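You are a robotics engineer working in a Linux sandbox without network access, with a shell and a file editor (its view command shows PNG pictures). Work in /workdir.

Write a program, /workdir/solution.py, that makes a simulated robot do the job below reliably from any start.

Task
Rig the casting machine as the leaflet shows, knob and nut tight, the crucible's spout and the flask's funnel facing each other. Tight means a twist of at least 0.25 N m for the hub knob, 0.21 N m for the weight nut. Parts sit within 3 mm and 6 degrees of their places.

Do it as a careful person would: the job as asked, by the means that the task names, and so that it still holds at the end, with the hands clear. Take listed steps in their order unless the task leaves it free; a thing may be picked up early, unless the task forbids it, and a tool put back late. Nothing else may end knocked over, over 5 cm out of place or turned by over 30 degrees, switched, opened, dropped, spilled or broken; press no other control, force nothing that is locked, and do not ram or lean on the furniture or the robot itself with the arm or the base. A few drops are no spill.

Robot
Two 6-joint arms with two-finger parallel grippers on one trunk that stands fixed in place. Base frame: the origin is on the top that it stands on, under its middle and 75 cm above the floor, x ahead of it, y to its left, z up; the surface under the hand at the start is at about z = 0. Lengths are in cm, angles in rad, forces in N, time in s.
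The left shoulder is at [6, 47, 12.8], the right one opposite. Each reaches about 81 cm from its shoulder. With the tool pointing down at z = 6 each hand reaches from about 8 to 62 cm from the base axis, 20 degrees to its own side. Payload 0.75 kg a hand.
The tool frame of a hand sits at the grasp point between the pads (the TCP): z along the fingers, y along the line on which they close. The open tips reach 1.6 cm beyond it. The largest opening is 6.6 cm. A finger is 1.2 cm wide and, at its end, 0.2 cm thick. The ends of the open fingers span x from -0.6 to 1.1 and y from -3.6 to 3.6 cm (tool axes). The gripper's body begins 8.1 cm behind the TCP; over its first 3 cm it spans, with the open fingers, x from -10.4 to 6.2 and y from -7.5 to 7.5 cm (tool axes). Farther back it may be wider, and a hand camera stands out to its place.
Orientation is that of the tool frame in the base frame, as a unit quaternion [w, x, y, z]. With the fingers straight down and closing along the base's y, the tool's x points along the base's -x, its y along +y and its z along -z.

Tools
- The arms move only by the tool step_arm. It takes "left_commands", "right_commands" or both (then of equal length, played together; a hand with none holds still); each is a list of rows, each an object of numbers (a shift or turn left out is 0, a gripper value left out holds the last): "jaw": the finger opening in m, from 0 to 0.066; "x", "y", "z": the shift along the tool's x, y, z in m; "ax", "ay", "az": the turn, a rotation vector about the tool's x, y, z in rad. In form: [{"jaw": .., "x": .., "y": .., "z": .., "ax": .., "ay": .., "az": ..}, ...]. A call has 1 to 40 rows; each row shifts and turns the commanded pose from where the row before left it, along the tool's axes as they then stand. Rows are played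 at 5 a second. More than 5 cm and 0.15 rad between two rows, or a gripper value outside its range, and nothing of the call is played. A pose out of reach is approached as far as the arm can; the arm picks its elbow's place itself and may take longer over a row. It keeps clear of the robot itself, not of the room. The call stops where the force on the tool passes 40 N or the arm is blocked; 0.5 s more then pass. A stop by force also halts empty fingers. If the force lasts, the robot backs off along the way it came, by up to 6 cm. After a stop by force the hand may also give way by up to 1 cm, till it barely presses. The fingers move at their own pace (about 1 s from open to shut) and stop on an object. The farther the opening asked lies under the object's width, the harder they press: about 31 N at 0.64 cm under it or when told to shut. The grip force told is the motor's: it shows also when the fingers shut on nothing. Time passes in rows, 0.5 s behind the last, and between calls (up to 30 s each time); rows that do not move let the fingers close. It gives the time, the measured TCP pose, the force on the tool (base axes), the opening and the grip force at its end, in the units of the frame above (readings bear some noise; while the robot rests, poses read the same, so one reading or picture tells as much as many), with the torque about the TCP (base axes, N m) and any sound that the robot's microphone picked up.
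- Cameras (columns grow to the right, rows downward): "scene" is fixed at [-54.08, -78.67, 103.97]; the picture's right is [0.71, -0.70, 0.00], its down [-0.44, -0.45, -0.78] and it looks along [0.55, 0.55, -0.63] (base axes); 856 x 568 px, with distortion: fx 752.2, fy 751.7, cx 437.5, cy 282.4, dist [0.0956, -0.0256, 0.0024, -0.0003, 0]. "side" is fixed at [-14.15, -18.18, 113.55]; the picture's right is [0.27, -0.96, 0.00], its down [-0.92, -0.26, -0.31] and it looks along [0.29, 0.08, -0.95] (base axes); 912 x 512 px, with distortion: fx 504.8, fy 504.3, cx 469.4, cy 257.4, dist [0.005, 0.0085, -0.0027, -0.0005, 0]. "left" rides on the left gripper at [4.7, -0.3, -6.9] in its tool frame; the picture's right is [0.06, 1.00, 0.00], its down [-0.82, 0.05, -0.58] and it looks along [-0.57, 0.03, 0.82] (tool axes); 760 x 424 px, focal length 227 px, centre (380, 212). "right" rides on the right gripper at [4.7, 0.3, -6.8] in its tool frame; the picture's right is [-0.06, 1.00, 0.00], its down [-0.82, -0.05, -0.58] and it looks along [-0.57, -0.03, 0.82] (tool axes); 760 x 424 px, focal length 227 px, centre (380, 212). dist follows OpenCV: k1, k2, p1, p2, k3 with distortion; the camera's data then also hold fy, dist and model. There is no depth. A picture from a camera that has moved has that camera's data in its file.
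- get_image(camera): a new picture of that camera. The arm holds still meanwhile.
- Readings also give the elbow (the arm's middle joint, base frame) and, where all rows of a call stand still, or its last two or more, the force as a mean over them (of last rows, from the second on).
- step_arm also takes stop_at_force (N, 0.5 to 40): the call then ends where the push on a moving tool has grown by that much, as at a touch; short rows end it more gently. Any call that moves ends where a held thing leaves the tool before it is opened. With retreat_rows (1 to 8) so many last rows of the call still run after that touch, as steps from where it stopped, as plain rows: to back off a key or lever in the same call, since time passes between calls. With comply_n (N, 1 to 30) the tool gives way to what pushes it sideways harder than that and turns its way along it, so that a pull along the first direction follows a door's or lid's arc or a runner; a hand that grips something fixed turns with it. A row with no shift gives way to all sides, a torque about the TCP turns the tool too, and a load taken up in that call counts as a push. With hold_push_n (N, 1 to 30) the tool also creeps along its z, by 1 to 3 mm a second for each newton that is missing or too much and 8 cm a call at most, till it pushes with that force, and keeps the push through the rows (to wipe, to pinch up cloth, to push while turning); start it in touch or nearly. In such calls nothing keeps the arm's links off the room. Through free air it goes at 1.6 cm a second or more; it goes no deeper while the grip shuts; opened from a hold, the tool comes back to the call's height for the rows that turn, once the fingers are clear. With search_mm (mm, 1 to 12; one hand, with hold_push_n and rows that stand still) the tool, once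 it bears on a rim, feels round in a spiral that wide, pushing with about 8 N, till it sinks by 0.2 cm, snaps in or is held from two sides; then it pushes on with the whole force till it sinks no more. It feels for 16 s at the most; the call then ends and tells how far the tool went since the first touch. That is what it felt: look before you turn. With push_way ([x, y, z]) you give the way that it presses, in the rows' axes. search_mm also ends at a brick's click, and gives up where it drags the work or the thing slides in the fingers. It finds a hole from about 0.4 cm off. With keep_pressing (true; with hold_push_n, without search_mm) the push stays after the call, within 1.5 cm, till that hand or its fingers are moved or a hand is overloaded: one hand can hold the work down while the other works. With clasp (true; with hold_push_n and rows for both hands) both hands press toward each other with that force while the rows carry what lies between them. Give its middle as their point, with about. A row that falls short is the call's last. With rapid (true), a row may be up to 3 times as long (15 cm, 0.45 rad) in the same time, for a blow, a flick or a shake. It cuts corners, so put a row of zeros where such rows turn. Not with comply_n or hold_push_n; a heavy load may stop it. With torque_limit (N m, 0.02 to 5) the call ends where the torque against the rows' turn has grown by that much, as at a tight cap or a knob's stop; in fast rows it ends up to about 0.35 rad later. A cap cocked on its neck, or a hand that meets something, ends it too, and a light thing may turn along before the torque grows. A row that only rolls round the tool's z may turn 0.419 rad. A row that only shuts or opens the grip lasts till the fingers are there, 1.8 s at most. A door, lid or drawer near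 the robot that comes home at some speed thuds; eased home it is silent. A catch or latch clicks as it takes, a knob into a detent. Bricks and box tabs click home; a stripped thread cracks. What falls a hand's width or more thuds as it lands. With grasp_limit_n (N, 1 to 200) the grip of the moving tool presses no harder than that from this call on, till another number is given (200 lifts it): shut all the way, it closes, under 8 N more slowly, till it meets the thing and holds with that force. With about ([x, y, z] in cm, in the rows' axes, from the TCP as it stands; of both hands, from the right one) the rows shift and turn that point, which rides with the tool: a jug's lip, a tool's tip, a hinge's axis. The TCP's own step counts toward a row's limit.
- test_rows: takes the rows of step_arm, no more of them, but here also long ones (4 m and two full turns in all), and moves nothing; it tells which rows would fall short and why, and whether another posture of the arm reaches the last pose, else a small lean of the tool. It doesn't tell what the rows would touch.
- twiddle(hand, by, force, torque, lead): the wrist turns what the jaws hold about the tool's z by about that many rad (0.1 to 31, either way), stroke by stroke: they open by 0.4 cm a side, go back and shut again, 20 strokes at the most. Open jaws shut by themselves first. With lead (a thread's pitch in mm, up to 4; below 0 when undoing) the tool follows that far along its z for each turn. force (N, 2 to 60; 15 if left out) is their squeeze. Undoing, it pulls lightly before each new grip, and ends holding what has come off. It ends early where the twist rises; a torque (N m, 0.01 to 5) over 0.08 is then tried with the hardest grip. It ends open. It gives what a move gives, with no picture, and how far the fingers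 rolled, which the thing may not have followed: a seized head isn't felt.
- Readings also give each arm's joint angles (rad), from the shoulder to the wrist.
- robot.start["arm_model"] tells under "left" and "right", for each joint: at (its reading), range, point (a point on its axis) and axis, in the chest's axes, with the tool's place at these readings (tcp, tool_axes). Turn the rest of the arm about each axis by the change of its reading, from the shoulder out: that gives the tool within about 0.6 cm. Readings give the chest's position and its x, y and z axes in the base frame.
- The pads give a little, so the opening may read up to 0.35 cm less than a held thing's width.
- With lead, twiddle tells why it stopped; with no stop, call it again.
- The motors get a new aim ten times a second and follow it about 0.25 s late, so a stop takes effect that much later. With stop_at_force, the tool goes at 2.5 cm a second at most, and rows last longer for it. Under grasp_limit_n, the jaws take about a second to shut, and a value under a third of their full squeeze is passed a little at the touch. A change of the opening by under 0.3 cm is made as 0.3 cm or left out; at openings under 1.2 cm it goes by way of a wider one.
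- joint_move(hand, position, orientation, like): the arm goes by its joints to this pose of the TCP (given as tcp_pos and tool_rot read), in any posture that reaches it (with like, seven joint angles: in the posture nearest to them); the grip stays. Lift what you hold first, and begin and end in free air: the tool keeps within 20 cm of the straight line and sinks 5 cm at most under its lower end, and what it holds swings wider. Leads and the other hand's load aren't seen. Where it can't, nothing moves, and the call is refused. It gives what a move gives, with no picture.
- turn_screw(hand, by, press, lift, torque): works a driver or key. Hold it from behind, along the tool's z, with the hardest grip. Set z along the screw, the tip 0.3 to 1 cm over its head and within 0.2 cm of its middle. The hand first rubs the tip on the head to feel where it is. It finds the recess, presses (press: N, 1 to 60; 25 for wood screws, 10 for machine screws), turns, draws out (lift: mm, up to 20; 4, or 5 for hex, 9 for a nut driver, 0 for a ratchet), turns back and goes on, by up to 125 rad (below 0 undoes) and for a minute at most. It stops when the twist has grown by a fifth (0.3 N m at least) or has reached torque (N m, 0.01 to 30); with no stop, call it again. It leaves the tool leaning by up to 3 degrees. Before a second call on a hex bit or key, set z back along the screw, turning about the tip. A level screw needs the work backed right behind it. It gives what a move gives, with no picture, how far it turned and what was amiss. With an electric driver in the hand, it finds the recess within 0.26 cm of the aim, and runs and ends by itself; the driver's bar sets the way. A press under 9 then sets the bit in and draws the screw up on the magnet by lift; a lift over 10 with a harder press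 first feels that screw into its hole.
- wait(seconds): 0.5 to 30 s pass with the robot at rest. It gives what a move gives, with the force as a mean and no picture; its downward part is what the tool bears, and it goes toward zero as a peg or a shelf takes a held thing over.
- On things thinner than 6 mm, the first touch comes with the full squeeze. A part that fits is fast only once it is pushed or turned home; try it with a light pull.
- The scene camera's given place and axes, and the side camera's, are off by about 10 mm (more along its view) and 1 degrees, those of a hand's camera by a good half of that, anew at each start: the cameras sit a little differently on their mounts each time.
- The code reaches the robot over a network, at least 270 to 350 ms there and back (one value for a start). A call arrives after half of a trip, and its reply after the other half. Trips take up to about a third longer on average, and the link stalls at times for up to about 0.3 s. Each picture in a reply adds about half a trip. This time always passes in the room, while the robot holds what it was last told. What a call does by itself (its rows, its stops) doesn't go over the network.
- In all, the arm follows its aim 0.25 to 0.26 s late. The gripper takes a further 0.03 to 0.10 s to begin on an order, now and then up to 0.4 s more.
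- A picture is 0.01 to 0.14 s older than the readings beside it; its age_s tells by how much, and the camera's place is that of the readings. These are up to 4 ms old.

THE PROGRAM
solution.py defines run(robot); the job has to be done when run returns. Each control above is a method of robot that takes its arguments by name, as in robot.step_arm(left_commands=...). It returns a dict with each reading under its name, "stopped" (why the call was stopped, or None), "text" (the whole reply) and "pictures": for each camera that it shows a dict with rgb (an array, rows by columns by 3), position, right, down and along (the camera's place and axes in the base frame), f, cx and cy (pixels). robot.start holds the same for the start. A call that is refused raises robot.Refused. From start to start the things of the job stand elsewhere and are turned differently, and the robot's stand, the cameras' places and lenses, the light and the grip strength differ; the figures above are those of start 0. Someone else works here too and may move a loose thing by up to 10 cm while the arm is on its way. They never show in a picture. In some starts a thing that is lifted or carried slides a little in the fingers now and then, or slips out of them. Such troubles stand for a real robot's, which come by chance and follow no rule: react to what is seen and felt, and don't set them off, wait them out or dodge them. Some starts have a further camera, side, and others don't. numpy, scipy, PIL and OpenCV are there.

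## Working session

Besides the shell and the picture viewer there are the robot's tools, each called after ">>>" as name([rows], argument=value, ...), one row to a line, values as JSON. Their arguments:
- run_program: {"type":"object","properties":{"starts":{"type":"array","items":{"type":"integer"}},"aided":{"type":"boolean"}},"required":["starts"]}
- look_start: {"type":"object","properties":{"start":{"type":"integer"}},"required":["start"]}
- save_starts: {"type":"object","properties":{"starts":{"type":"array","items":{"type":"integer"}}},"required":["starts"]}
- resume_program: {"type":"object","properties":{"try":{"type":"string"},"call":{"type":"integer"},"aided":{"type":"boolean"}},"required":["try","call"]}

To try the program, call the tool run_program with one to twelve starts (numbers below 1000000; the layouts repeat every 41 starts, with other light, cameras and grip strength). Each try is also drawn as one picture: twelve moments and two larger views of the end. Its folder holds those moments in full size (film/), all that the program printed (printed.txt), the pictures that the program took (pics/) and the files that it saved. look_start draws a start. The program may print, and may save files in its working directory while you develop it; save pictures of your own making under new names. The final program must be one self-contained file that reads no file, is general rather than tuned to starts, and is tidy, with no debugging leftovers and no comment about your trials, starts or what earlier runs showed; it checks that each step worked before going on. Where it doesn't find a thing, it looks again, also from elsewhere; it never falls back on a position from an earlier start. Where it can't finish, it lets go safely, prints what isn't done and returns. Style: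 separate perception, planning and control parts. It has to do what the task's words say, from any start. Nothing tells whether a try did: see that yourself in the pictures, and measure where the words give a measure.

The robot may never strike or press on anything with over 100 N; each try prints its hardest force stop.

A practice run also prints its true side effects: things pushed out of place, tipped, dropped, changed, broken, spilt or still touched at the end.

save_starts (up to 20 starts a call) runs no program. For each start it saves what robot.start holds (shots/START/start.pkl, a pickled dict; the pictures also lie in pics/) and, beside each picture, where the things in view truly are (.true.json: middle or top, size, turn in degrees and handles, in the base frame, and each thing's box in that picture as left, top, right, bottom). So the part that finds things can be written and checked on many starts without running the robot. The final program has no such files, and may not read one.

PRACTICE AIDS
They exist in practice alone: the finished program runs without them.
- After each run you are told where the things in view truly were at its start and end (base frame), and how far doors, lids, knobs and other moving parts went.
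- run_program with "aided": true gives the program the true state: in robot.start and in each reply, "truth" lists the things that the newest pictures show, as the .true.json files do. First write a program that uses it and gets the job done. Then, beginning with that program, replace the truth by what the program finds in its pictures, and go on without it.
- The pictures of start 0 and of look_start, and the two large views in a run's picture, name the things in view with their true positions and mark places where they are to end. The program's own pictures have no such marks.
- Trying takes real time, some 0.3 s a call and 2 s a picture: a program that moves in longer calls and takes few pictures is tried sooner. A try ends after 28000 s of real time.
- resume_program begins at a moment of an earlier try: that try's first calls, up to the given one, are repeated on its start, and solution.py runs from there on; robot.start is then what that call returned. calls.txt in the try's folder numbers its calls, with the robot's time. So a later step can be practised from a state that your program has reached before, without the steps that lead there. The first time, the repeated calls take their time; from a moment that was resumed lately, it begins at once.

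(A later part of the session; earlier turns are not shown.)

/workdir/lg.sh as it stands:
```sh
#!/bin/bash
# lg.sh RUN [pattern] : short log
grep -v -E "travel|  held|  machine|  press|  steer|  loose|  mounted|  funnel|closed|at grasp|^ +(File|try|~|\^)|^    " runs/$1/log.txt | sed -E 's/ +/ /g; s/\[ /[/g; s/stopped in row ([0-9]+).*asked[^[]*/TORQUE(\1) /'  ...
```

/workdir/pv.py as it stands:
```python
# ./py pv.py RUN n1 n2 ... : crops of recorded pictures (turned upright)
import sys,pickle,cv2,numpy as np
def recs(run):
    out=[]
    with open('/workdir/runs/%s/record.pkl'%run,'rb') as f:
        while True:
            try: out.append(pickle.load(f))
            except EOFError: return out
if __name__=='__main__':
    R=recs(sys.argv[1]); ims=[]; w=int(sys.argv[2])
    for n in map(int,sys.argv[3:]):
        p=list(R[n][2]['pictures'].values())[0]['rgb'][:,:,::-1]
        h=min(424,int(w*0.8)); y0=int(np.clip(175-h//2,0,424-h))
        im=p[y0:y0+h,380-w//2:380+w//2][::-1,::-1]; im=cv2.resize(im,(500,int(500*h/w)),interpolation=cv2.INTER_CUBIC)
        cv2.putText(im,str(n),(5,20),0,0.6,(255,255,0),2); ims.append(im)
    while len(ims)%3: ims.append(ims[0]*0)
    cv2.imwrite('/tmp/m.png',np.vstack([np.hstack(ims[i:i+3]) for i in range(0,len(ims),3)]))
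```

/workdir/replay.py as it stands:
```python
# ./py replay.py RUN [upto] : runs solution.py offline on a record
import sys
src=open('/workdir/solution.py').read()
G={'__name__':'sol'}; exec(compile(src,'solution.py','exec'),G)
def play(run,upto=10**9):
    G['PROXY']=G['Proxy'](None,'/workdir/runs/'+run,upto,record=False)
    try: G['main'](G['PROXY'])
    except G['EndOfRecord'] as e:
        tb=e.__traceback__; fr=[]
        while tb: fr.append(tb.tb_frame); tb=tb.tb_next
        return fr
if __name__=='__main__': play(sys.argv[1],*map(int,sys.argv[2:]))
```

```bash
cd /workdir
./lg.sh 026_start1 170 | grep -v -E "hover|entered|lowered" | head -60; grep -n -h "out of reach" -r runs/026_start1/calls.txt | head -3
```

```text
[36] missing []
[36] rescue flask 22.9 4.0 flask
[36] ===== casting arm : flask cost 4.0 (1, 0, 0) None [35. -41. 2.49] [43.46 -23.39 2.34] tilt 0.01
[53] ===== casting arm : casting arm cost 1.3 (1, 0, 0) 0.0 None [18.47 -12.75 0.63] tilt 0.04
[108] shaken [0.5 0.3 15.5 -0.8 0. 0.1] gap 3.58/28 F [-3.3 -6. 2.4] Tz 0.12 j5 2.54
[118] shaken [0.6 0.3 15.8 -0.8 0.1 0.1] gap 3.58/29 F [-3.1 -6.1 1.5] Tz 0.18 j5 2.57
[128] shaken [0.2 -0.1 13.3 -0.9 0.2 -0. ] gap 3.58/29 F [-2.8 -6.2 -2.2] Tz 0.06 j5 2.58
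[139] placed casting arm [0. -0.1 0.6 1.3 0.1 0.4] ('truth', [37.5, -5.5, 10.0], -90.0, 4)
[139] ===== washer : washer cost 3.4 (0, 2, 14) 0.5235987755982988 None [26. 35.03 0.04] tilt 0.00
[202] touched [0.3 -0.8 0.2 0.5 -0.6 -0.5] gap 2.83/30 F [0. -1.5 4.3] Tz 0.01 j5 -2.43
[219] shaken [0.5 -0.8 -1.1 0.3 0.4 0.2] gap 2.69/29 F [-2.7 3.5 6.1] Tz 0.04 j5 -2.39
[226] placed washer [0.8 0.1 -1.4 0.6 0.6 0. ] ('truth', [37.6, -3.5, 7.9], -142.0, 2)
[226] ===== hub knob : hub knob cost 4.6 (0, 0, 21) None [22.5 4. 0. ] [32.39 34.6 0.14] tilt 0.00
[244] ===== hub knob : hub knob cost 0.2 (1, 0, 9) 0.7853981633974483 None [22.76 3.83 0.03] tilt 0.00
[249] lost hub knob
[257] search hub knob [22.8 3.81 1.74] [(array([31.42, 7.56, 0.04]), '0.00', ('truth', [31.6, 7.8, 1.1], -8.0, 0))]
[257] ===== hub knob : hub knob cost 5.4 (0, 2, 14) None [22.5 4. 0. ] [31.42 7.56 0.04] tilt 0.00
[275] ===== hub knob : hub knob cost 0.3 (1, 0, 3) 2.356194490192345 None [22.52 3.88 0.01] tilt 0.01
[321] twist gap 3.70/29 F [1.4 0.9 2.1] Tz 0.06 j5 1.55 [0.8 -1.2 0.4 -0.5 0.1 0.2]
[326] regrip height 0.86 [-1.6 -1.3 2.2 0. 0.5 -0. ]
[328] twist gap 3.62/28 F [0.2 2.5 0.6] Tz 0.10 j5 3.05 out of reach [-1. -0.1 0.1 0.5 0.1 33.5]
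[328] TROUBLE the right arm was held up (out of reach) ['gap 6.58/0 F [-1. 0.1 -1.5] Tz -0.07 j5 0.09', 'gap 3.62/28 F [0.2 2.5 0.6] Tz 0.10 j5 3.05']
[332] ===== hub knob : hub knob cost 0.0 (1, 0, 18) -0.20623445833315035 None [37.47 -3.73 8.8 ] tilt 0.02
[345] twist gap 3.86/29 F [-1.6 -3.6 -1.4] Tz 0.02 j5 -1.18 [-0.1 -0.3 0.3 -0.2 0. 0.4]
[348] TROUBLE the right arm was held up (out of reach) ['gap 6.58/0 F [-1. 0.1 -1.5] Tz -0.07 j5 0.09', 'gap 5.47/0 F [3.5 3.2 0.7] Tz -0.19 j5 -3.03']
[349] ===== hub knob : hub knob cost 0.2 (1, 0, 12) -0.2027598675573883 None [37.28 -3.78 8.97] tilt 0.01
[362] twist gap 3.84/29 F [1.4 2. 1.1] Tz 0.07 j5 1.96 [-0.8 -1.1 0. -0.1 0.3 0.3]
[367] regrip height 0.70 [-1.5 -1.1 -0.6 -0.2 0.1 0. ]
[369] twist gap 3.62/27 F [0.5 -0.5 -0.1] Tz 0.03 j5 3.05 out of reach [-1.4 -3.4 0.4 0.9 1.2 124. ]
[369] TROUBLE the right arm was held up (out of reach) ['gap 6.58/0 F [-1. 0.1 -1.5] Tz -0.07 j5 0.09', 'gap 3.62/27 F [0.5 -0.5 -0.1] Tz 0.03 j5 3.05']
[372] ===== hub knob : hub knob cost 0.4 (1, 0, 23) -1.974841101837883 None [37.49 -3.74 8.69] tilt 0.01
[385] twist gap 3.77/29 F [-2.5 -5.4 -0.3] Tz 0.06 j5 -0.23 [0.1 -0.5 -0.1 -0.6 0.2 -0.4]
[390] regrip height 0.70 [-0. 0.9 1.7 0.3 -0.4 -0. ]
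[392] twist gap 3.86/28 F [0.6 -1.4 3.8] Tz -0.25 j5 -3.03 out of reach [-1.1 0.7 -0.1 -0.1 -0.1 -21.5]
[392] TROUBLE the right arm was held up (out of reach) ['gap 6.58/0 F [-1. 0.1 -1.5] Tz -0.07 j5 0.09', 'gap 3.86/28 F [0.6 -1.4 3.8] Tz -0.25 j5 -3.03']
[396] ===== hub knob : hub knob cost 0.4 (1, 0, 8) -1.9751866212735603 None [37.28 -3.91 8.72] tilt 0.01
[410] twist gap 3.86/28 F [-2.7 -3.9 4. ] Tz 0.05 j5 3.05 out of reach [-4.1 -1.2 1.4 -0.7 0.4 -99.8]
[410] TROUBLE the right arm was held up (out of reach) ['gap 6.58/0 F [-1. 0.1 -1.5] Tz -0.07 j5 0.09', 'gap 3.86/28 F [-2.7 -3.9 4. ] Tz 0.05 j5 3.05']
[414] ===== hub knob : hub knob cost 1.0 (1, 0, 15) -2.5550188311190634 None [37.31 -3.83 8.84] tilt 0.01
[426] twist gap 3.84/29 F [3.4 1.3 0.2] Tz 0.08 j5 3.05 out of reach [-0.3 -6.4 0.9 0.7 0.8 116.1]
[426] TROUBLE the right arm was held up (out of reach) ['gap 6.58/0 F [-1. 0.1 -1.5] Tz -0.07 j5 0.09', 'gap 3.84/29 F [3.4 1.3 0.2] Tz 0.08 j5 3.05']
[429] ===== hub knob : hub knob cost 1.3 (1, 0, 21) 1.8897964494620836 None [37.31 -3.82 8.79] tilt 0.01
[441] twist gap 3.82/29 F [-1.9 -3.8 2.7] Tz 0.06 j5 3.05 out of reach [-2.6 -8.3 0.7 0.6 0.8 147.9]
[441] TROUBLE the right arm was held up (out of reach) ['gap 6.58/0 F [-1. 0.1 -1.5] Tz -0.07 j5 0.09', 'gap 3.82/29 F [-1.9 -3.8 2.7] Tz 0.06 j5 3.05']
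[445] ===== hub knob : hub knob cost 1.4 (1, 0, 5) 0.3231111072489924 None [37.31 -3.83 8.73] tilt 0.01
[457] twist gap 3.86/29 F [4.1 3.4 0.7] Tz 0.06 j5 3.05 out of reach [1.1 -4.9 0.5 0.3 0.1 87.3]
[457] TROUBLE the right arm was held up (out of reach) ['gap 6.58/0 F [-1. 0.1 -1.5] Tz -0.07 j5 0.09', 'gap 3.86/29 F [4.1 3.4 0.7] Tz 0.06 j5 3.05']
[460] ===== hub knob : hub knob cost 1.8 (1, 0, 10) -1.776021004480825 None [37.31 -3.83 8.69] tilt 0.00
[472] twist gap 3.60/29 F [-2. -4.1 0.6] Tz 0.11 j5 3.05 out of reach [-3.7 -6.4 0.9 0.5 0.7 178. ]
[472] TROUBLE the right arm was held up (out of reach) ['gap 6.58/0 F [-1. 0.1 -1.5] Tz -0.07 j5 0.09', 'gap 3.60/29 F [-2. -4.1 0.6] Tz 0.11 j5 3.05']
```

```bash
cd /workdir && cat /tmp/r.py; for s in 1 3 4; do grep -h TROUBLE runs/026_start$s/log.txt | cut -c1-60 | tr '\n' ' '; echo; done
```

```text
import sys; sys.path.insert(0,'/workdir')
from pv import recs
import numpy as np
np.set_printoptions(precision=3,suppress=True,linewidth=170)
R=recs(sys.argv[1])
for n in map(int,sys.argv[2:]):
    name,kw,r=R[n]
    print('---',n,name,{k:(v if not k.endswith('commands') else len(v)) for k,v in kw.items()})
    t=r['text']
    side='left' if any('left' in str(k)+str(v)[:5] for k,v in kw.items()) else 'right'
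    print('\n'.join(l for l in t.split('\n') if not l.startswith('right' if side=='left' else 'left') and not l.startswith('chest'))[:900])
[328] TROUBLE the right arm was held up (out of reach) ['gap [348] TROUBLE the right arm was held up (out of reach) ['gap [369] TROUBLE the right arm was held up (out of reach) ['gap [392] TROUBLE the right arm was held up (out of reach) ['gap [410] TROUBLE the right arm was held up (out of reach) ['gap [426] TROUBLE the right arm was held up (out of reach) ['gap [441] TROUBLE the right arm was held up (out of reach) ['gap [457] TROUBLE the right arm was held up (out of reach) ['gap [472] TROUBLE the right arm was held up (out of reach) ['gap 
[738] TROUBLE the washer does not go onto its place ['gap 2. [756] TROUBLE the fingers do not hold the washer squarely [' [776] TROUBLE the fingers do not hold the washer squarely [' [890] TROUBLE the right arm was held up (out of reach) ['gap [985] TROUBLE the right arm was held up (out of reach) ['gap [999] TROUBLE the right arm was held up (out of reach) ['gap [1015] TROUBLE the right arm was held up (out of reach) ['ga [1031] TROUBLE the right arm was held up (out of reach) ['ga [1046] TROUBLE the right arm was held up (out of reach) ['ga [1061] TROUBLE the right arm was held up (out of reach) ['ga 
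[240] TROUBLE the right arm was held up (out of reach) ['gap [242] TROUBLE the right arm was held up (out of reach) ['gap [244] TROUBLE the right arm was held up (out of reach) ['gap [958] TROUBLE the flask's ends do not show ['gap 6.59/0 F [- [967] TROUBLE the flask's ends do not show ['gap 6.59/0 F [- [976] TROUBLE the flask's ends do not show ['gap 6.59/0 F [- 
```

```bash
cd /workdir && ./lg.sh 026_start3 150 | awk '/===== washer/{f=1} /===== hub/{f=0} f' | cut -c1-120 | head -90
```

```text
[89] ===== washer : washer cost 5.0 (0, 2, 5) 1.832595714594046 None [45.78 8.24 -0.07] tilt 0.00
[102] hover [-2.4 -1.2 -5.3 0.2 -0.3 -0. ] gap 2.69/33 F [0.6 -0.7 0.5] Tz -0.06 j5 2.43
[104] hover [1.2 -1.5 3.1 -0.7 -0.5 -0. ] gap 2.69/33 F [-2. 3.4 -0.6] Tz -0.04 j5 2.43
[141] entered [-0.5 -0.1 -4.2 1.3 -0.8 -0.3] gap 2.69/33 F [-1.8 -0.7 0.4] Tz -0.03 j5 2.43
[147] lowered [0.9 -1.5 7. -0.6 -0.5 -0.5] gap 2.69/33 F [-1.1 1.8 8.4] Tz -0.05 j5 2.40
[156] shaken [0.7 -1.9 9.1 -0.2 -0.3 -0. ] gap 2.69/34 F [-3.9 5.4 -0.1] Tz -0.04 j5 2.42
[160] lowered [0.8 -1.6 7. -0.8 -0.6 -0.4] gap 2.69/33 F [-0.8 1.3 8.5] Tz -0.03 j5 2.40
[170] shaken [1. -1.7 7. -0.2 -0.2 -0. ] gap 2.69/33 F [-2. 3. 2.1] Tz -0.02 j5 2.41
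[173] lowered [0.7 -1.7 7. -0.5 -0.4 -0.5] gap 2.69/33 F [-1.9 3.3 5. ] Tz 0.03 j5 2.40
[180] shaken [0.6 -1.6 7.1 -0. -0.2 0. ] gap 2.69/32 F [-3.6 4.5 -0.8] Tz 0.04 j5 2.42
[183] lowered [0.8 -1.7 6.9 -0.5 -0.5 -0.3] gap 2.69/33 F [-2.6 3.4 6.5] Tz 0.00 j5 2.41
[197] shaken [0.7 -1.7 6.9 -0. 0. 0.1] gap 2.69/33 F [-5.5 8.6 7.1] Tz -0.07 j5 2.42
[200] lowered [0.8 -1.6 6.9 -0.7 -0.8 -0.2] gap 2.69/33 F [-0.5 1.6 6.8] Tz 0.04 j5 2.41
[209] shaken [0.9 -1.5 7.4 -0.1 0.1 0.3] gap 2.69/33 F [-3.2 4.9 2.2] Tz -0.01 j5 2.42
[212] lowered [0.9 -1.7 6.9 -0.4 -0.5 -0.1] gap 2.69/33 F [-2.7 5.1 9.3] Tz -0.03 j5 2.41
[216] hover [1. -1.1 -3.2 -0.5 -0.4 -0. ] gap 2.69/33 F [-1.7 2.6 -0.8] Tz 0.00 j5 2.43
[261] entered [-0.4 -0.2 -4.8 1.4 0.2 0.2] gap 2.69/33 F [-0.8 0.2 0. ] Tz 0.02 j5 2.43
[267] lowered [1. -0.8 3.3 -0.7 -0.3 -0.6] gap 2.69/33 F [0.9 -1.1 5.9] Tz 0.03 j5 2.40
[280] shaken [0.9 -1.7 7.4 -0.5 -0.2 -0.1] gap 2.69/33 F [-1.8 4. 6.8] Tz -0.05 j5 2.41
[283] lowered [0.7 -1.6 6.9 -1. -0.6 -0.5] gap 2.69/33 F [0.6 0.1 7.2] Tz 0.01 j5 2.40
[290] shaken [0.8 -1.7 12.8 -0.5 -0.5 -0. ] gap 2.69/33 F [-2.3 3.2 0.5] Tz 0.01 j5 2.41
[295] lowered [1. -1.4 6.9 -0.9 -0.4 -0.2] gap 2.69/33 F [-0.4 0.4 8.4] Tz 0.00 j5 2.40
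[308] shaken [0.6 -1.3 3.9 0.1 -0.1 0. ] gap 2.69/33 F [-3.1 5. 1.7] Tz -0.01 j5 2.41
[312] lowered [0.7 -1.5 3.1 -0.4 -0.3 -0.6] gap 2.69/33 F [-2.7 4. 8.6] Tz -0.03 j5 2.40
[323] shaken [0.8 -1.5 3.3 -0.1 -0. -0. ] gap 2.69/33 F [-3.4 5.3 6.2] Tz -0.03 j5 2.41
[326] lowered [0.7 -1.4 3.3 -0.4 -0.5 -0.2] gap 2.69/33 F [-0.8 2.4 7.9] Tz -0.06 j5 2.40
[336] shaken [0.7 -1.6 3.6 -0.3 0.1 0.2] gap 2.69/32 F [-3.5 5.5 6.1] Tz -0.03 j5 2.41
[340] lowered [0.9 -1.3 3.5 -0.6 -0.7 -0.2] gap 2.69/33 F [-3. 4.4 9. ] Tz -0.03 j5 2.40
[344] hover [0.7 -0.9 -3.9 -0. -0.4 -0. ] gap 2.69/33 F [-0.6 1.4 -0.2] Tz -0.03 j5 2.43
[346] hover [0. -0.7 -2.8 0.1 0.2 0. ] gap 2.69/33 F [-1. 1.7 -0.3] Tz -0.01 j5 2.42
[379] entered [-0.4 -0.2 -4.9 1.3 -0.1 -0.3] gap 2.69/32 F [-0.9 -0.3 0.4] Tz 0.03 j5 2.42
[384] lowered [0.8 -1.6 6.9 -0.2 -0.1 -0.3] gap 2.69/33 F [-2. 2.8 8.9] Tz -0.05 j5 2.40
[391] shaken [0.7 -1.6 6.8 0.2 0.2 0.2] gap 2.67/33 F [-4.1 6.6 8.1] Tz -0.01 j5 2.42
[394] lowered [0.8 -1.7 6.9 -0.3 -0.3 -0.2] gap 2.67/33 F [-2.6 5.2 5.5] Tz -0.01 j5 2.41
[398] shaken [0.2 -0.8 3. 0.4 0.3 0.1] gap 2.67/34 F [-2.1 3.6 0.7] Tz 0.01 j5 2.41
[401] lowered [0.7 -1.5 3.4 0.1 0.1 -0.5] gap 2.67/32 F [-2.6 5.4 8.4] Tz -0.06 j5 2.40
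[406] shaken [0.9 -1.5 3.3 0.2 0. 0.1] gap 2.67/34 F [-4. 6.3 7.8] Tz 0.00 j5 2.41
[409] lowered [0.6 -1.5 3.1 -0.2 -0.2 -0.4] gap 2.67/33 F [-2.3 4.9 9.4] Tz -0.01 j5 2.40
[414] shaken [1. -1.5 3.2 -0. 0. 0.2] gap 2.67/33 F [-2.5 4.3 8.2] Tz -0.01 j5 2.41
[417] lowered [0.6 -1.4 3.2 -0.2 -0.2 -0.2] gap 2.67/33 F [-1.5 3.1 9.6] Tz -0.01 j5 2.40
[422] shaken [0.3 -1.2 3.4 -0.1 0.2 0.2] gap 2.67/33 F [-4. 5.6 7.4] Tz 0.01 j5 2.41
[425] lowered [0.6 -1.5 3.2 -0.2 -0.2 -0.5] gap 2.67/33 F [-2.1 4.2 9.4] Tz -0.05 j5 2.40
[429] hover [2.2 0.1 -2.1 -0.5 -0.5 -0. ] gap 2.67/33 F [-1.7 2.3 -0.6] Tz 0.05 j5 2.43
[456] entered [0.4 -0.1 -4.8 1.4 -0.3 -0.2] gap 2.67/33 F [0.3 -0.6 0.5] Tz 0.02 j5 2.42
[461] lowered [1. -1. 6.9 -0.6 -0.7 -0.5] gap 2.67/32 F [-0.4 -0.3 5.4] Tz -0.01 j5 2.40
[474] shaken [0.6 -1.6 6.7 -0.2 0. 0. ] gap 2.67/32 F [-3.7 5.7 6.5] Tz -0.05 j5 2.41
[478] lowered [1. -1.5 6.9 -0.6 -0.8 -0.5] gap 2.67/33 F [-1.5 2.2 10.4] Tz 0.02 j5 2.40
[489] shaken [1.1 -1.8 6.7 -0.5 -0. 0.2] gap 2.67/32 F [-2.3 2.5 5.6] Tz -0.01 j5 2.41
[492] lowered [0.8 -1.6 6.9 -0.5 -0.9 -0.5] gap 2.67/32 F [-0.4 1.1 8.7] Tz -0.06 j5 2.40
[499] shaken [0.7 -1.2 5.6 -0.1 -0.1 0.2] gap 2.67/33 F [-3.4 4. 0.7] Tz -0.03 j5 2.41
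[503] lowered [0.7 -1.4 3.1 -0.2 -0.3 -0.3] gap 2.67/33 F [-3. 4.7 8.4] Tz -0.03 j5 2.40
[517] shaken [0.4 -1.4 3.1 0.1 0.2 0.2] gap 2.67/33 F [-5.9 9.1 8.8] Tz -0.07 j5 2.41
[520] lowered [0.6 -1.4 3.1 -0.4 -0.7 -0.2] gap 2.67/33 F [-1.9 4.1 8.9] Tz -0.01 j5 2.40
[527] shaken [0.7 -1.5 3.3 -0.2 -0. 0.3] gap 2.67/33 F [-3. 4.4 7.9] Tz -0.09 j5 2.41
[530] lowered [0.7 -1.4 3.3 -0.5 -0.8 0. ] gap 2.67/33 F [-0.7 2.2 9. ] Tz -0.02 j5 2.40
[534] hover [1.5 -0.6 -5.3 0.1 -0.3 -0. ] gap 2.67/32 F [-0.8 1.7 -0.1] Tz -0.02 j5 2.42
[536] hover [-0.8 1. -2.9 0.3 0.4 -0. ] gap 2.67/33 F [0.2 -0.2 0.2] Tz -0.04 j5 2.42
[576] entered [-0.3 -0.1 -4.2 1.1 0.1 -0.1] gap 2.67/33 F [-1.9 2.1 -0.5] Tz 0.03 j5 2.42
[583] lowered [1. -1.1 3.2 -0.3 0.1 -0.5] gap 2.67/33 F [-0.9 1. 8.2] Tz -0.01 j5 2.39
[589] shaken [-0. -1.3 3.2 -0.1 -0.2 -0.1] gap 2.67/34 F [0.7 -0.2 5.7] Tz -0.07 j5 2.41
[593] lowered [0.3 -1.5 3.1 -0.6 -0.5 -0.5] gap 2.67/33 F [-1.1 1.7 10.8] Tz 0.00 j5 2.39
[604] shaken [1.2 -1.5 3.2 -0.4 0.2 0.2] gap 2.67/33 F [-1.5 1.3 7.8] Tz -0.01 j5 2.40
[607] lowered [0.8 -1.1 3.3 -0.5 -0.5 -0.3] gap 2.67/33 F [0. -0.4 6.5] Tz 0.06 j5 2.39
[617] shaken [0.6 -1.5 3.5 -0. 0.2 0. ] gap 2.67/33 F [-3.3 3.8 3.6] Tz -0.02 j5 2.40
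[620] lowered [0.7 -1.3 3.3 -0.4 -0.4 -0.3] gap 2.67/33 F [-0.3 1. 8.2] Tz 0.05 j5 2.39
[630] shaken [0.5 -1.5 3.3 -0. 0.2 0.2] gap 2.67/34 F [-1.9 3.7 6.6] Tz -0.04 j5 2.41
[633] lowered [0.6 -1.5 3.2 -0.4 -0.4 -0.4] gap 2.67/33 F [-1.4 2.2 9.6] Tz 0.00 j5 2.39
[642] shaken [0.9 -1.4 3.1 -0. 0.3 0.2] gap 2.67/33 F [-2.3 2.7 5.8] Tz -0.05 j5 2.40
[645] lowered [0.7 -1.4 3.5 -0.2 -0.4 -0.3] gap 2.67/33 F [-0.1 1.5 8.2] Tz 0.02 j5 2.39
[649] hover [0.6 -1.3 -5.5 -0. -0.3 -0. ] gap 2.67/33 F [0.2 -0.2 0.3] Tz -0.01 j5 2.42
[651] hover [-0.1 -0.8 -2. -0.1 -0. 0. ] gap 2.67/33 F [-0. 0.3 0.3] Tz 0.01 j5 2.42
[681] entered [0.5 -0.1 -4.7 1.4 -0.7 -0.3] gap 2.67/33 F [-0. -1.1 0.4] Tz 0.01 j5 2.42
[688] lowered [0.8 -1.4 3.2 -0. -0.1 -0.4] gap 2.67/33 F [-2.1 3.4 10.2] Tz 0.01 j5 2.40
[693] shaken [0.5 -1.4 3.1 -0.2 -0.1 0.2] gap 2.67/32 F [-1.2 3.7 10.4] Tz -0.01 j5 2.41
[697] lowered [0.6 -1.4 3.2 -0.2 -0.4 -0.4] gap 2.67/33 F [-3.5 5.8 10.4] Tz 0.04 j5 2.40
[704] shaken [0.8 -1.4 3.3 -0.3 0.1 0.3] gap 2.67/33 F [-2.1 2.4 8.1] Tz -0.02 j5 2.41
[707] lowered [0.6 -1.4 3.2 -0.4 -0.6 -0.3] gap 2.67/33 F [-0.9 1.5 10. ] Tz 0.01 j5 2.39
[713] shaken [0.7 -1.4 3.4 0. 0.2 0.3] gap 2.67/33 F [-4. 5.4 2.7] Tz 0.02 j5 2.41
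[716] lowered [0.6 -1.5 3.4 -0.2 -0.3 -0.3] gap 2.67/33 F [-2.2 4. 7. ] Tz 0.01 j5 2.40
[724] shaken [0.5 -1.5 3.3 -0. 0.3 0.3] gap 2.67/33 F [-4.6 6.2 8.4] Tz -0.03 j5 2.41
[727] lowered [0.6 -1.5 3.4 -0.2 -0.6 -0.2] gap 2.67/33 F [-1.5 3.3 9.9] Tz -0.03 j5 2.40
[733] shaken [0.7 -1.2 3.5 0.1 0.1 0.2] gap 2.67/33 F [-4.3 5.6 5.7] Tz -0.02 j5 2.40
[736] lowered [0.6 -1.5 3.6 -0.2 -0.4 -0.4] gap 2.67/33 F [-1.3 4.6 11. ] Tz 0.06 j5 2.39
[738] TROUBLE the washer does not go onto its place ['gap 2.67/33 F [-0.1 0.4 -2. ] Tz -0.04 j5 2.41', 'gap 6.56/0 F [0.
[749] ===== washer : washer cost 1.4 (1, 0, 9) 3.926990816987241 None [20.25 1.4 0.02] tilt 0.01
[756] TROUBLE the fingers do not hold the washer squarely ['gap 6.56/0 F [-1.3 0.1 -1.7] Tz 0.00 j5 0.03', 'gap 0.00/18 
[760] ===== washer : washer cost 1.5 (1, 0, 1) 6.021385919380436 None [20.62 1.88 0.01] tilt 0.02
[762] lost washer
[770] search washer [20.61 1.88 0.54] [(array([19.5 , 0.75, -0.05]), '0.00', ('truth', [19.1, 0.7, 0.4], 144.0, 0))]
[770] ===== washer : washer cost 1.5 (1, 0, 8) 4.1887902047863905 None [19.5 0.75 -0.05] tilt 0.00
```

```bash
cd /workdir && awk '/===== washer/{f=1} f' runs/026_start3/log.txt | grep -E "held|loose|grasp|closed" | head -12 | sed -E 's/ +/ /g'; for s in 10 11 0 1 2 4 5; do awk '/: washer/{f=1} /===== hub/{f=0} f' runs/026_start$s/log.txt | grep -E "=====|held|lowered" | awk '/=====/{n=0} /held/{n++; if(n>1) next} {print}' | sed -E 's/ +/ /g' | cut -c1-130; done; cat dbg.py | head -40; cat /tmp/a.py
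```

```text
[92] loose washer sup 0.92 cov 0.90 n 96 [-0.4 0.8 -0.5 0. -0. 0. ]
[94] loose washer sup 0.91 cov 0.90 n 125 [-0.1 0.2 0.3 0.1 0.1 0. ]
[95] at grasp [ 0.4 0.1 1.8 -0.2 -0.1 0.2] gap 4.20/0 F [0.5 0.1 1.1] Tz -0.02 j5 1.86
[96] closed gap 2.81/33 F [-0.4 0.8 2.4] Tz 0.02 j5 1.85
[98] held sup 0.78 n 106 [ 0.3 -0. -0.7 -0.3 -0.8 -0.2] moved 0.78 n 106 [ 0.3 -0. -0.7 -0. -1. -0.3]
[100] held sup 0.65 n 102 [-0.2 -0.2 -0. 0. -0. -0. ] moved 0.68 n 106 [ 1.1 -0.4 -2. 0.4 -1.8 0.2]
[102] held sup 0.55 n 102 [-0.1 0.2 -0.1 -0.1 -0.1 -0. ] moved 0.66 n 106 [ 1.9 -0.1 -2.7 0. 0.8 -0. ]
[104] held sup 0.62 n 106 [ 0. -0. -0.1 -0. -0.1 -0. ] moved 0.62 n 106 [-0.2 -0. -0.1 0.1 -1.5 0. ]
[141] held sup 0.57 n 106 [ 0. 0.1 -0. -0. 0.1 0. ] moved 0.60 n 101 [-3.3 0.6 4.3 0. -6.6 -0. ]
[147] held sup 0.64 n 93 [-0. -0. -0. 0.1 -0.1 0. ] moved 0.64 n 93 [-0.1 -0.1 0. 0.2 -0.7 0.1]
[160] held sup 0.63 n 93 [-0. -0. 0. 0.1 -0. 0. ] moved 0.64 n 93 [-0.1 -0. 0.2 0.2 -0.4 0.1]
[173] held sup 0.66 n 94 [-0. 0. -0. 0. -0. 0.] moved 0.66 n 94 [-0. -0. -0. 0.1 -0. 0.1]
[88] ===== washer : washer cost 2.9 (0, 0, 0) 3.141592653589793 None [53.07 42.14 -0.02] tilt 0.05
[96] held sup 0.78 n 118 [-1.7 0. -0.8 0. -0.6 0. ] moved 0.78 n 118 [-1.7 0. -0.8 -0. -0.6 -0. ]
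[132] lowered [ 0.4 -0.4 3.4 -0.3 -0.5 0. ] gap 2.90/21 F [-0.9 0.7 6.6] Tz -0.03 j5 2.46
[148] lowered [ 0.4 -0.4 3.3 -0.1 -0.6 0.2] gap 2.90/21 F [0.2 0.6 8.6] Tz -0.01 j5 2.46
[162] lowered [ 0.2 -0.3 -0.6 -0.1 -0.8 0.1] gap 2.90/21 F [0.4 0.8 5. ] Tz 0.00 j5 2.46
[115] ===== washer : washer cost 3.8 (0, 2, 21) 3.926990816987241 None [14.55 7.74 0.01] tilt 0.00
[124] held sup 0.79 n 107 [-0.9 0.1 -0.6 -0. -3.5 0. ] moved 0.82 n 107 [ -1.8 0. -0.6 0.1 -11.4 0.4]
[160] lowered [-0.1 -1.3 2.6 -0.7 0.2 -0.4] gap 2.70/33 F [-0.1 0.6 7.1] Tz 0.01 j5 2.32
[172] lowered [-0.1 -1.3 2.6 -1.1 -0.4 0.1] gap 2.67/32 F [1.4 0.4 8.7] Tz -0.03 j5 2.33
[190] lowered [-0.1 -1.4 2.5 -1.2 -0.7 0.1] gap 2.67/33 F [ 0.5 2.2 10.4] Tz 0.01 j5 2.32
[88] ===== washer : washer cost 1.4 (0, 0, 7) 4.4505895925855405 None [45.18 33.95 1.03] tilt 0.00
[96] held sup 0.74 n 104 [-0.1 -0. -1.2 0.2 -1.7 0. ] moved 0.74 n 104 [ 0. -0. -1.3 0.3 -1.5 -0.1]
[127] lowered [ 0.3 -0.3 4.7 0.4 -0.2 -0.2] gap 2.66/31 F [-0.7 0.5 4.9] Tz -0.01 j5 -0.67
[135] lowered [ 0.4 -0.5 0.9 0.2 -0.1 -0.1] gap 2.66/31 F [-1.1 1.8 7.9] Tz 0.04 j5 -0.67
[139] ===== washer : washer cost 3.4 (0, 2, 14) 0.5235987755982988 None [26. 35.03 0.04] tilt 0.00
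[148] held sup 0.74 n 114 [-0.4 0.1 -0.1 0. -0.9 0. ] moved 0.74 n 116 [-0.2 0. -0.2 0.2 -0.2 0.4]
[211] lowered [ 0.5 -0.9 2.8 0.3 0. 0.1] gap 2.69/29 F [-2.6 1.9 8.4] Tz 0.01 j5 -2.40
[222] lowered [ 0.4 -1. -1.7 0.7 -0.1 0.1] gap 2.69/29 F [-3.1 3.7 8.4] Tz 0.05 j5 -2.39
[125] ===== washer : washer cost 2.3 (0, 0, 0) 3.141592653589793 None [49.21 46.61 -0.01] tilt 0.00
[133] held sup 0.79 n 117 [-0.1 0.1 -0.2 -0.4 -1.1 0. ] moved 0.79 n 117 [-0.1 0.1 -0.2 -0.4 -1.1 0. ]
[175] lowered [ 0.5 -0.5 3.7 0.4 0.2 -0.6] gap 2.89/23 F [-3.6 4. 10.1] Tz -0.09 j5 2.47
[183] lowered [ 0.7 -0.8 0.1 1. 0.3 -0.5] gap 2.89/23 F [-4.2 5.4 11.6] Tz -0.01 j5 2.48
[330] ===== washer : washer cost 2.6 (0, 0, 14) 5.759586531581287 None [41.66 4.41 -0.05] tilt 0.00
[339] held sup 0.79 n 102 [ 0.2 0.2 1.3 -0.4 1.1 0. ] moved 0.78 n 101 [-0.5 0.3 2.2 -0.1 -0.8 0.4]
[380] lowered [ 0.4 -1.6 5.3 -0.5 -0.3 0.2] gap 2.66/27 F [0.1 0.3 6.4] Tz 0.00 j5 2.58
[397] lowered [ 0. -1.4 1.8 -0.3 -0.5 0.1] gap 2.66/27 F [-2.2 3.2 10.4] Tz -0.01 j5 2.58
[36] ===== casting arm : washer cost 5.9 (1, 0, 7) None [27.5 4. 0. ] [37.62 -2.6 -0.05] tilt 0.00
[44] held sup 0.77 n 103 [-0.7 -0.1 -1.8 -0.9 -1.9 -0.1] moved 0.77 n 104 [-0.2 -0.1 -2.6 -0.7 -0.7 0.1]
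[53] ===== casting arm : casting arm cost 1.3 (0, 0, 12) 0.0 None [23.27 21.6 -0.04] tilt 0.00
[62] held sup 0.86 n 287 [ 0.3 0. -0. -0.2 -0.1 0. ] moved 0.86 n 287 [ 0.2 0. -0. -0.2 -0.1 0. ]
[112] lowered [ 0.2 0.1 -0. 0.1 -0.2 -0.2] gap 3.56/26 F [ 0.3 -0.7 5.7] Tz -0.02 j5 2.51
[116] ===== washer : washer cost 1.3 (0, 0, 9) 3.926990816987241 None [27.45 4.07 0.09] tilt 0.00
[125] held sup 0.74 n 111 [ 0.8 -0.1 -0.2 -1.1 -0.2 -0. ] moved 0.74 n 111 [ 0.8 -0.1 -0.2 -1.2 -0.1 -0.2]
[164] lowered [-0.1 -1.3 1.8 0.5 0.2 -0.3] gap 2.84/26 F [-3.5 3.5 4.2] Tz 0.07 j5 -0.67
from lib import *
import pickle
np.set_printoptions(precision=2,suppress=True,linewidth=170)
def overlay(view,items,scale=3,crop=True,pad=15,size=None,others=()):
    im=cv2.resize(view.rgb[:,:,::-1],None,fx=scale,fy=scale,interpolation=cv2.INTER_CUBIC); allp=[]
    for k,(s,T) in enumerate(items):
        pts,_=view.outline(s,T,[it for j,it in enumerate(items) if j!=k]+list(others))
        px=view.pixel(apply(T,pts)); allp.append(px)
        for u in px: cv2.circle(im,tuple(np.round(((u+0.5)*scale-0.5)*16).astype(int)),12,[(255,0,255),(0,255,255),(255,255,0),(0,255,0)][k%4],-1,cv2.LINE_AA,4)
    px=np.vstack(allp)
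    if crop and len(px):
        lo=np.clip(px.min(0)-pad,0,view.size).astype(int)*scale; hi=np.clip(px.max(0)+pad,0,view.size).astype(int)*scale
        im=im[lo[1]:hi[1],lo[0]:hi[0]]
    im=np.ascontiguousarray(im[::-1,::-1])
    if size:
        k=min(size[0]/im.shape[1],size[1]/im.shape[0]); im=cv2.resize(im,None,fx=k,fy=k,interpolation=cv2.INTER_AREA)
        out=np.zeros((size[1],size[0],3),np.uint8); out[:im.shape[0],:im.shape[1]]=im[:size[1],:size[0]]; im=out
    return im
def grid(ims,n,f='/tmp/m.png'):
    ims=list(ims)
    while len(ims)%n: ims.append(ims[0]*0)
    cv2.imwrite(f,np.vstack([np.hstack(ims[i:i+n]) for i in range(0,len(ims),n)]))
def load(run): return pickle.load(open(f'/workdir/runs/{run}/log.pkl','rb'))
def Rz(d): return turn(np.radians(d)*Z)
import replay,dbg
from dbg import overlay,grid
G=replay.G; got=[]
fe=G['fit_edges']
def spy(views,shape,guess,*a,**k):
    f=fe(views,shape,guess,*a,**k)
    if G['PROXY'].n>40: got.append((G['PROXY'].n,views[-1],shape,f))
    return f
G['fit_edges']=spy; G['D']=lambda *a:None
replay.play('014_start10')
sel=[(n,v,s,f) for n,v,s,f in got if (n in(89,91,96,114) and s is G['KNOB'].shape) or (n in (79,87) and s is G['WASHER'].shape)]
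grid([overlay(v,[(s,f.pose)],scale=6,size=(500,450)) for n,v,s,f in sel],3)
print([(n,round(f.support,2),f.pose[:3,3]) for n,v,s,f in sel])
```

```bash
cd /workdir && awk '/^\[738/{f=1} /^\[79/{f=0} f' runs/026_start3/log.txt | sed -E 's/ +/ /g' | cut -c1-150 | grep -v press; grep -n get_image runs/026_start3/calls.txt | awk -F: '$1>738 && $1<790' | cut -c1-60 | tr '\n' ' '
```

```text
[738] held sup 0.60 n 107 [-0.1 -0. 0.1 0. 0. -0. ] moved 0.60 n 107 [-0.2 0. 0.3 -0.1 0. -0.1]
[738] machine 0.72 [(245, 0.57), (279, 0.62)] [0.2 0.7 1.1 0.6 0.1 0.1] [ 0.1 0.1 0. 0.2 -0. -0.1]
[738] TROUBLE the washer does not go onto its place ['gap 2.67/33 F [-0.1 0.4 -2. ] Tz -0.04 j5 2.41', 'gap 6.56/0 F [ 0.2 0.2 -1.2] Tz 0.00 j5 0.11']
[740] travel 15 risk 0.00 [20.19 2.33 3.53]
[742] held sup 0.50 n 107 [0.3 0.1 0.5 0. 0.4 0. ] moved 0.79 n 103 [-2.1 0.4 3.8 -0.1 -2.3 0.1]
[749] ===== washer : washer cost 1.4 (1, 0, 9) 3.926990816987241 None [20.25 1.4 0.02] tilt 0.01
[749] travel 20 risk 0.00 [28. 45. 30.]
[750] travel 23 risk 0.00 [19.96 1.69 9.32]
[752] loose washer sup 0.93 cov 0.90 n 97 [-0.1 -0.7 -0.8 0. -0. 0. ]
[754] loose washer sup 0.89 cov 0.92 n 122 [-0.4 0.2 0.1 0.3 -0.1 0.1]
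[755] at grasp [ 2.8 1.6 9.2 0.9 0. -0.3] gap 4.11/0 F [-0.8 -3.6 11. ] Tz -0.05 j5 -1.04
[756] closed gap 0.00/18 F [ 1.4 -0.1 9.9] Tz 0.01 j5 -1.04
[756] TROUBLE the fingers do not hold the washer squarely ['gap 6.56/0 F [-1.3 0.1 -1.7] Tz 0.00 j5 0.03', 'gap 0.00/18 F [ 1.4 -0.1 9.9] Tz 0.01 j5 -
[760] ===== washer : washer cost 1.5 (1, 0, 1) 6.021385919380436 None [20.62 1.88 0.01] tilt 0.02
[760] travel 20 risk 0.00 [20.83 1.86 9.31]
[762] loose washer sup 0.24 cov 0.45 n 99 [-6.4 -3.4 -0.2 0. -0. -0. ]
[762] lost washer
[762] travel 3 risk 0.00 [21.61 1.88 13. ]
[764] travel 26 risk 0.00 [19.74 2.38 13. ]
[766] travel 23 risk 0.00 [23.65 -5.59 13. ]
[768] travel 16 risk 0.00 [19.58 5.74 13. ]
[770] search washer [20.61 1.88 0.54] [(array([19.5 , 0.75, -0.05]), '0.00', ('truth', [19.1, 0.7, 0.4], 144.0, 0))]
[770] ===== washer : washer cost 1.5 (1, 0, 8) 4.1887902047863905 None [19.5 0.75 -0.05] tilt 0.00
[770] travel 33 risk 0.00 [19.34 1.06 9.25]
[772] loose washer sup 0.93 cov 0.90 n 97 [ 0.1 0.3 0.1 0.1 -0. -0. ]
[774] loose washer sup 0.87 cov 0.90 n 124 [ 0. 0. -0.1 0.2 -0.2 -0. ]
[775] at grasp [ 1.4 0.5 9. 0.8 -0.2 -0.6] gap 4.11/0 F [-0.8 -3.9 13.7] Tz -0.01 j5 -0.72
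[776] closed gap 0.00/18 F [ 1.3 0.3 10.5] Tz 0.04 j5 -0.72
[776] TROUBLE the fingers do not hold the washer squarely ['gap 6.56/0 F [-1.3 0.1 -1.7] Tz 0.00 j5 0.03', 'gap 0.00/18 F [ 1.3 0.3 10.5] Tz 0.04 j5 -
[780] ===== washer : washer cost 12.5 (1, 0, 4) 5.235987755982989 None [19.61 1.09 -0.36] tilt 0.02
[780] travel 10 risk 0.00 [19.73 1.25 8.95]
[782] loose washer sup 0.09 cov 0.03 n 96 [-6.4 4.6 -0.3 -0. 0. 0. ]
[782] lost washer
[782] travel 10 risk 0.00 [20.61 1.08 13. ]
[784] travel 23 risk 0.00 [18.9 1.79 13. ]
[786] travel 21 risk 0.00 [22.64 -6.38 13. ]
[788] travel 35 risk 0.00 [22.44 3.91 13. ]
742:742 1472.6 s get_image 752:752 1500.7 s get_image 754:754 1504.4 s get_image 762:762 1524.2 s get_image 764:764 1527.1 s get_image 766:766 1534.5 s get_image 768:768 1541.3 s get_image 770:770 1546.7 s get_image 772:772 1555.8 s get_image 774:774 1559.6 s get_image 782:782 1577.5 s get_image 784:784 1581.8 s get_image 786:786 1588.5 s get_image 788:788 1595.1 s get_image 
```

```bash
cd /workdir && ./py pv.py 026_start3 360 98 102 147 742 752 754 762 774 782
```

```text
(no output)
```

View /tmp/m.png

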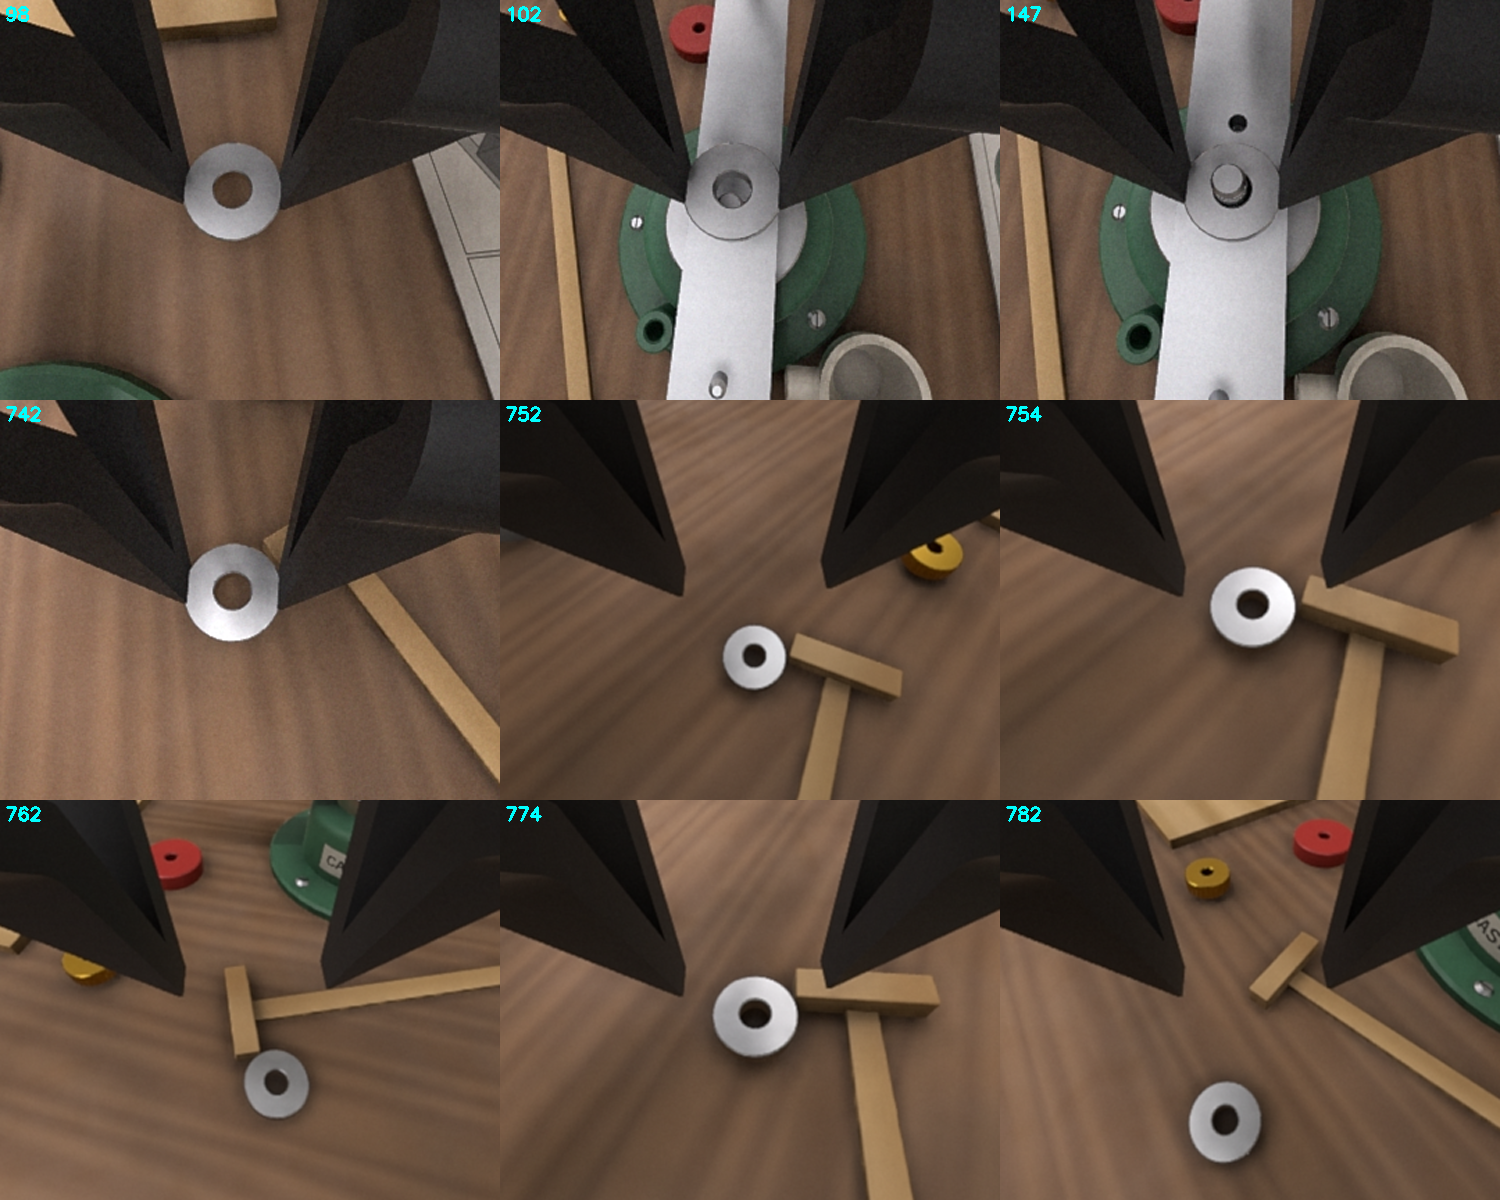

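```bash
cd /workdir && awk '/^\[948/{f=1} /^\[100/{f=0} f' runs/026_start4/log.txt | sed -E 's/ +/ /g' | cut -c1-130 | grep -v -E "press|travel" | head -40; echo; grep -B4 -A4 TROUBLE runs/026_start5/log.txt | sed -E 's/ +/ /g' | cut -c1-150; echo; grep -B7 -A6 TROUBLE runs/026_start11/log.txt | sed -E 's/ +/ /g' | cut -c1-150;  grep -B3 -A3 "^\[240\] TROUBLE" runs/026_start4/log.txt | sed -E 's/ +/ /g' | cut -c1-150
```

```text
[621] machine 0.67 [(242, 0.6), (275, 0.59)] [-0.1 -0. -0.7 -0. -0.1 0. ] [ 0. -0. 0. 0. 0. 0.]
[621] mounted carriage cov 0.98 [('0.76', 433, array([-0.1, -0.2, 0. , -1.7, -0.2, 0.1])), ('0.76', 433, array([-0.1, -0.2, 0.1, -1.7, -0.2, 0.1])), (
[621] placed carriage [-0.1 -0.2 0. -1.7 -0.2 0.1] ('truth', [37.4, -0.7, 8.3], 89.0, 0)
[621] ===== cradle : cradle cost 7.1 (1, 2, 12) 0.0 None [ 32.82 -10.1 -0.03] tilt 0.00
[621] TROUBLE the right arm does not reach that far ['gap 6.61/0 F [-0. 0. -1.] Tz -0.05 j5 0.12', 'gap 6.05/0 F [ 0.4 0.2 -1.1] Tz 0.01 j5 2.31']
[622] ===== cradle : cradle cost 8.9 (1, 4, 12) None [ 22.5 -16. 0. ] [ 32.82 -10.1 -0.03] tilt 0.00
[622] travel 60 risk 0.00 [ 29.61 -13.27 9.31]
[625] loose cradle sup 0.76 cov 0.99 n 307 [ 0.1 0.2 0.2 0.1 0.2 -0.1]
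[627] loose cradle sup 0.82 cov 0.99 n 344 [-0.3 0.2 -0.6 0.2 -0.2 -0. ]

[496] steer [ 0.1 0. -1.6] gap 4.21/33 F [ 0.8 -2. -0.5] Tz 0.00 j5 2.06
[497] steer [ 0.2 0. -1.4] gap 4.21/33 F [-0.2 -0.4 -1.3] Tz 0.00 j5 2.06
[498] steer [ 0.1 0.1 -1.2] gap 4.21/33 F [ 0.1 -0.5 -0.8] Tz 0.02 j5 2.06
[499] steer [ 0.2 0. -0.8] gap 4.21/33 F [-0.7 0. -1.1] Tz -0.01 j5 2.06
[500] steer [ 0.6 -0.4 2.4] gap 4.21/33 F [-1.6 1.9 -1.8] Tz 0.04 j5 2.06
[501] held sup 0.73 n 195 [ 0. 0. 0. -0. 0. 0.] moved 0.73 n 195 [ 0. 0. 0. -0. 0. 0.1]
[501] machine 0.00 [] [ 0. 0. -0. -0. -0. 0.] [0. 0. 0. 0. 0. 0.]
[501] TROUBLE the machine does not show ['gap 4.21/33 F [-1.6 1.9 -1.8] Tz 0.04 j5 2.06', 'gap 6.58/0 F [-0.2 0.2 -1.4] Tz -0.03 j5 0.08']
[503] travel 16 risk 0.00 [22.26 21.1 4.11]
[505] held sup 0.72 n 196 [ 0.2 0. -0.2 0.2 0.1 -0.1] moved 0.73 n 197 [ 0.2 -0. -0.3 0.1 0.1 -0.2]
[507] press 0.40 behind 0.07 [-0.5 -1.4 -3.3 -0.3 -0.1 -0. ] gap 4.21/33 F [ 0.7 -0.3 -1. ] Tz 0.03 j5 2.50
[508] press 0.80 behind 0.37 [-0.6 -1.5 -4.3 -0.2 -0.2 -0.1] gap 4.21/33 F [-1.4 1.4 5.8] Tz 0.01 j5 2.51
[511] ===== weight : weight cost 0.8 (0, 0, 13) 3.926990816987241 None [22.53 21.47 0.21] tilt 0.00
[511] travel 33 risk 0.00 [22.43 21.08 9.6 ]
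[235] steer [ 0. 0. -33.9] gap 3.56/27 F [-1.7 -3. -5.6] Tz 0.02 j5 -0.56
[236] steer [ 0. 0. -34.3] gap 3.56/27 F [-1.2 -2.1 -4.8] Tz 0.00 j5 -0.56
[238] shaken [-13.3 -27.4 62. -5.1 1.3 6.3] gap 3.56/27 F [-0.3 -0.6 -4.3] Tz -0.01 j5 -0.56
[240] TROUBLE the right arm was held up (out of reach) ['gap 6.59/0 F [-0. -0.2 -0.9] Tz 0.03 j5 0.09', 'gap 3.56/27 F [2.4 6.5 8.1] Tz -0.08 j5 -0.39
[242] TROUBLE the right arm was held up (out of reach) ['gap 6.59/0 F [-0. -0.2 -0.9] Tz 0.03 j5 0.09', 'gap 3.56/27 F [2.7 6.1 2.8] Tz 0.03 j5 -0.40'
[244] TROUBLE the right arm was held up (out of reach) ['gap 6.59/0 F [-0. -0.2 -0.9] Tz 0.03 j5 0.09', 'gap 3.56/27 F [ 2.9 5.2 -5.1] Tz 0.01 j5 -0.4
[246] travel 38 risk 0.00 [ 40.68 -33.69 3.6 ]
```

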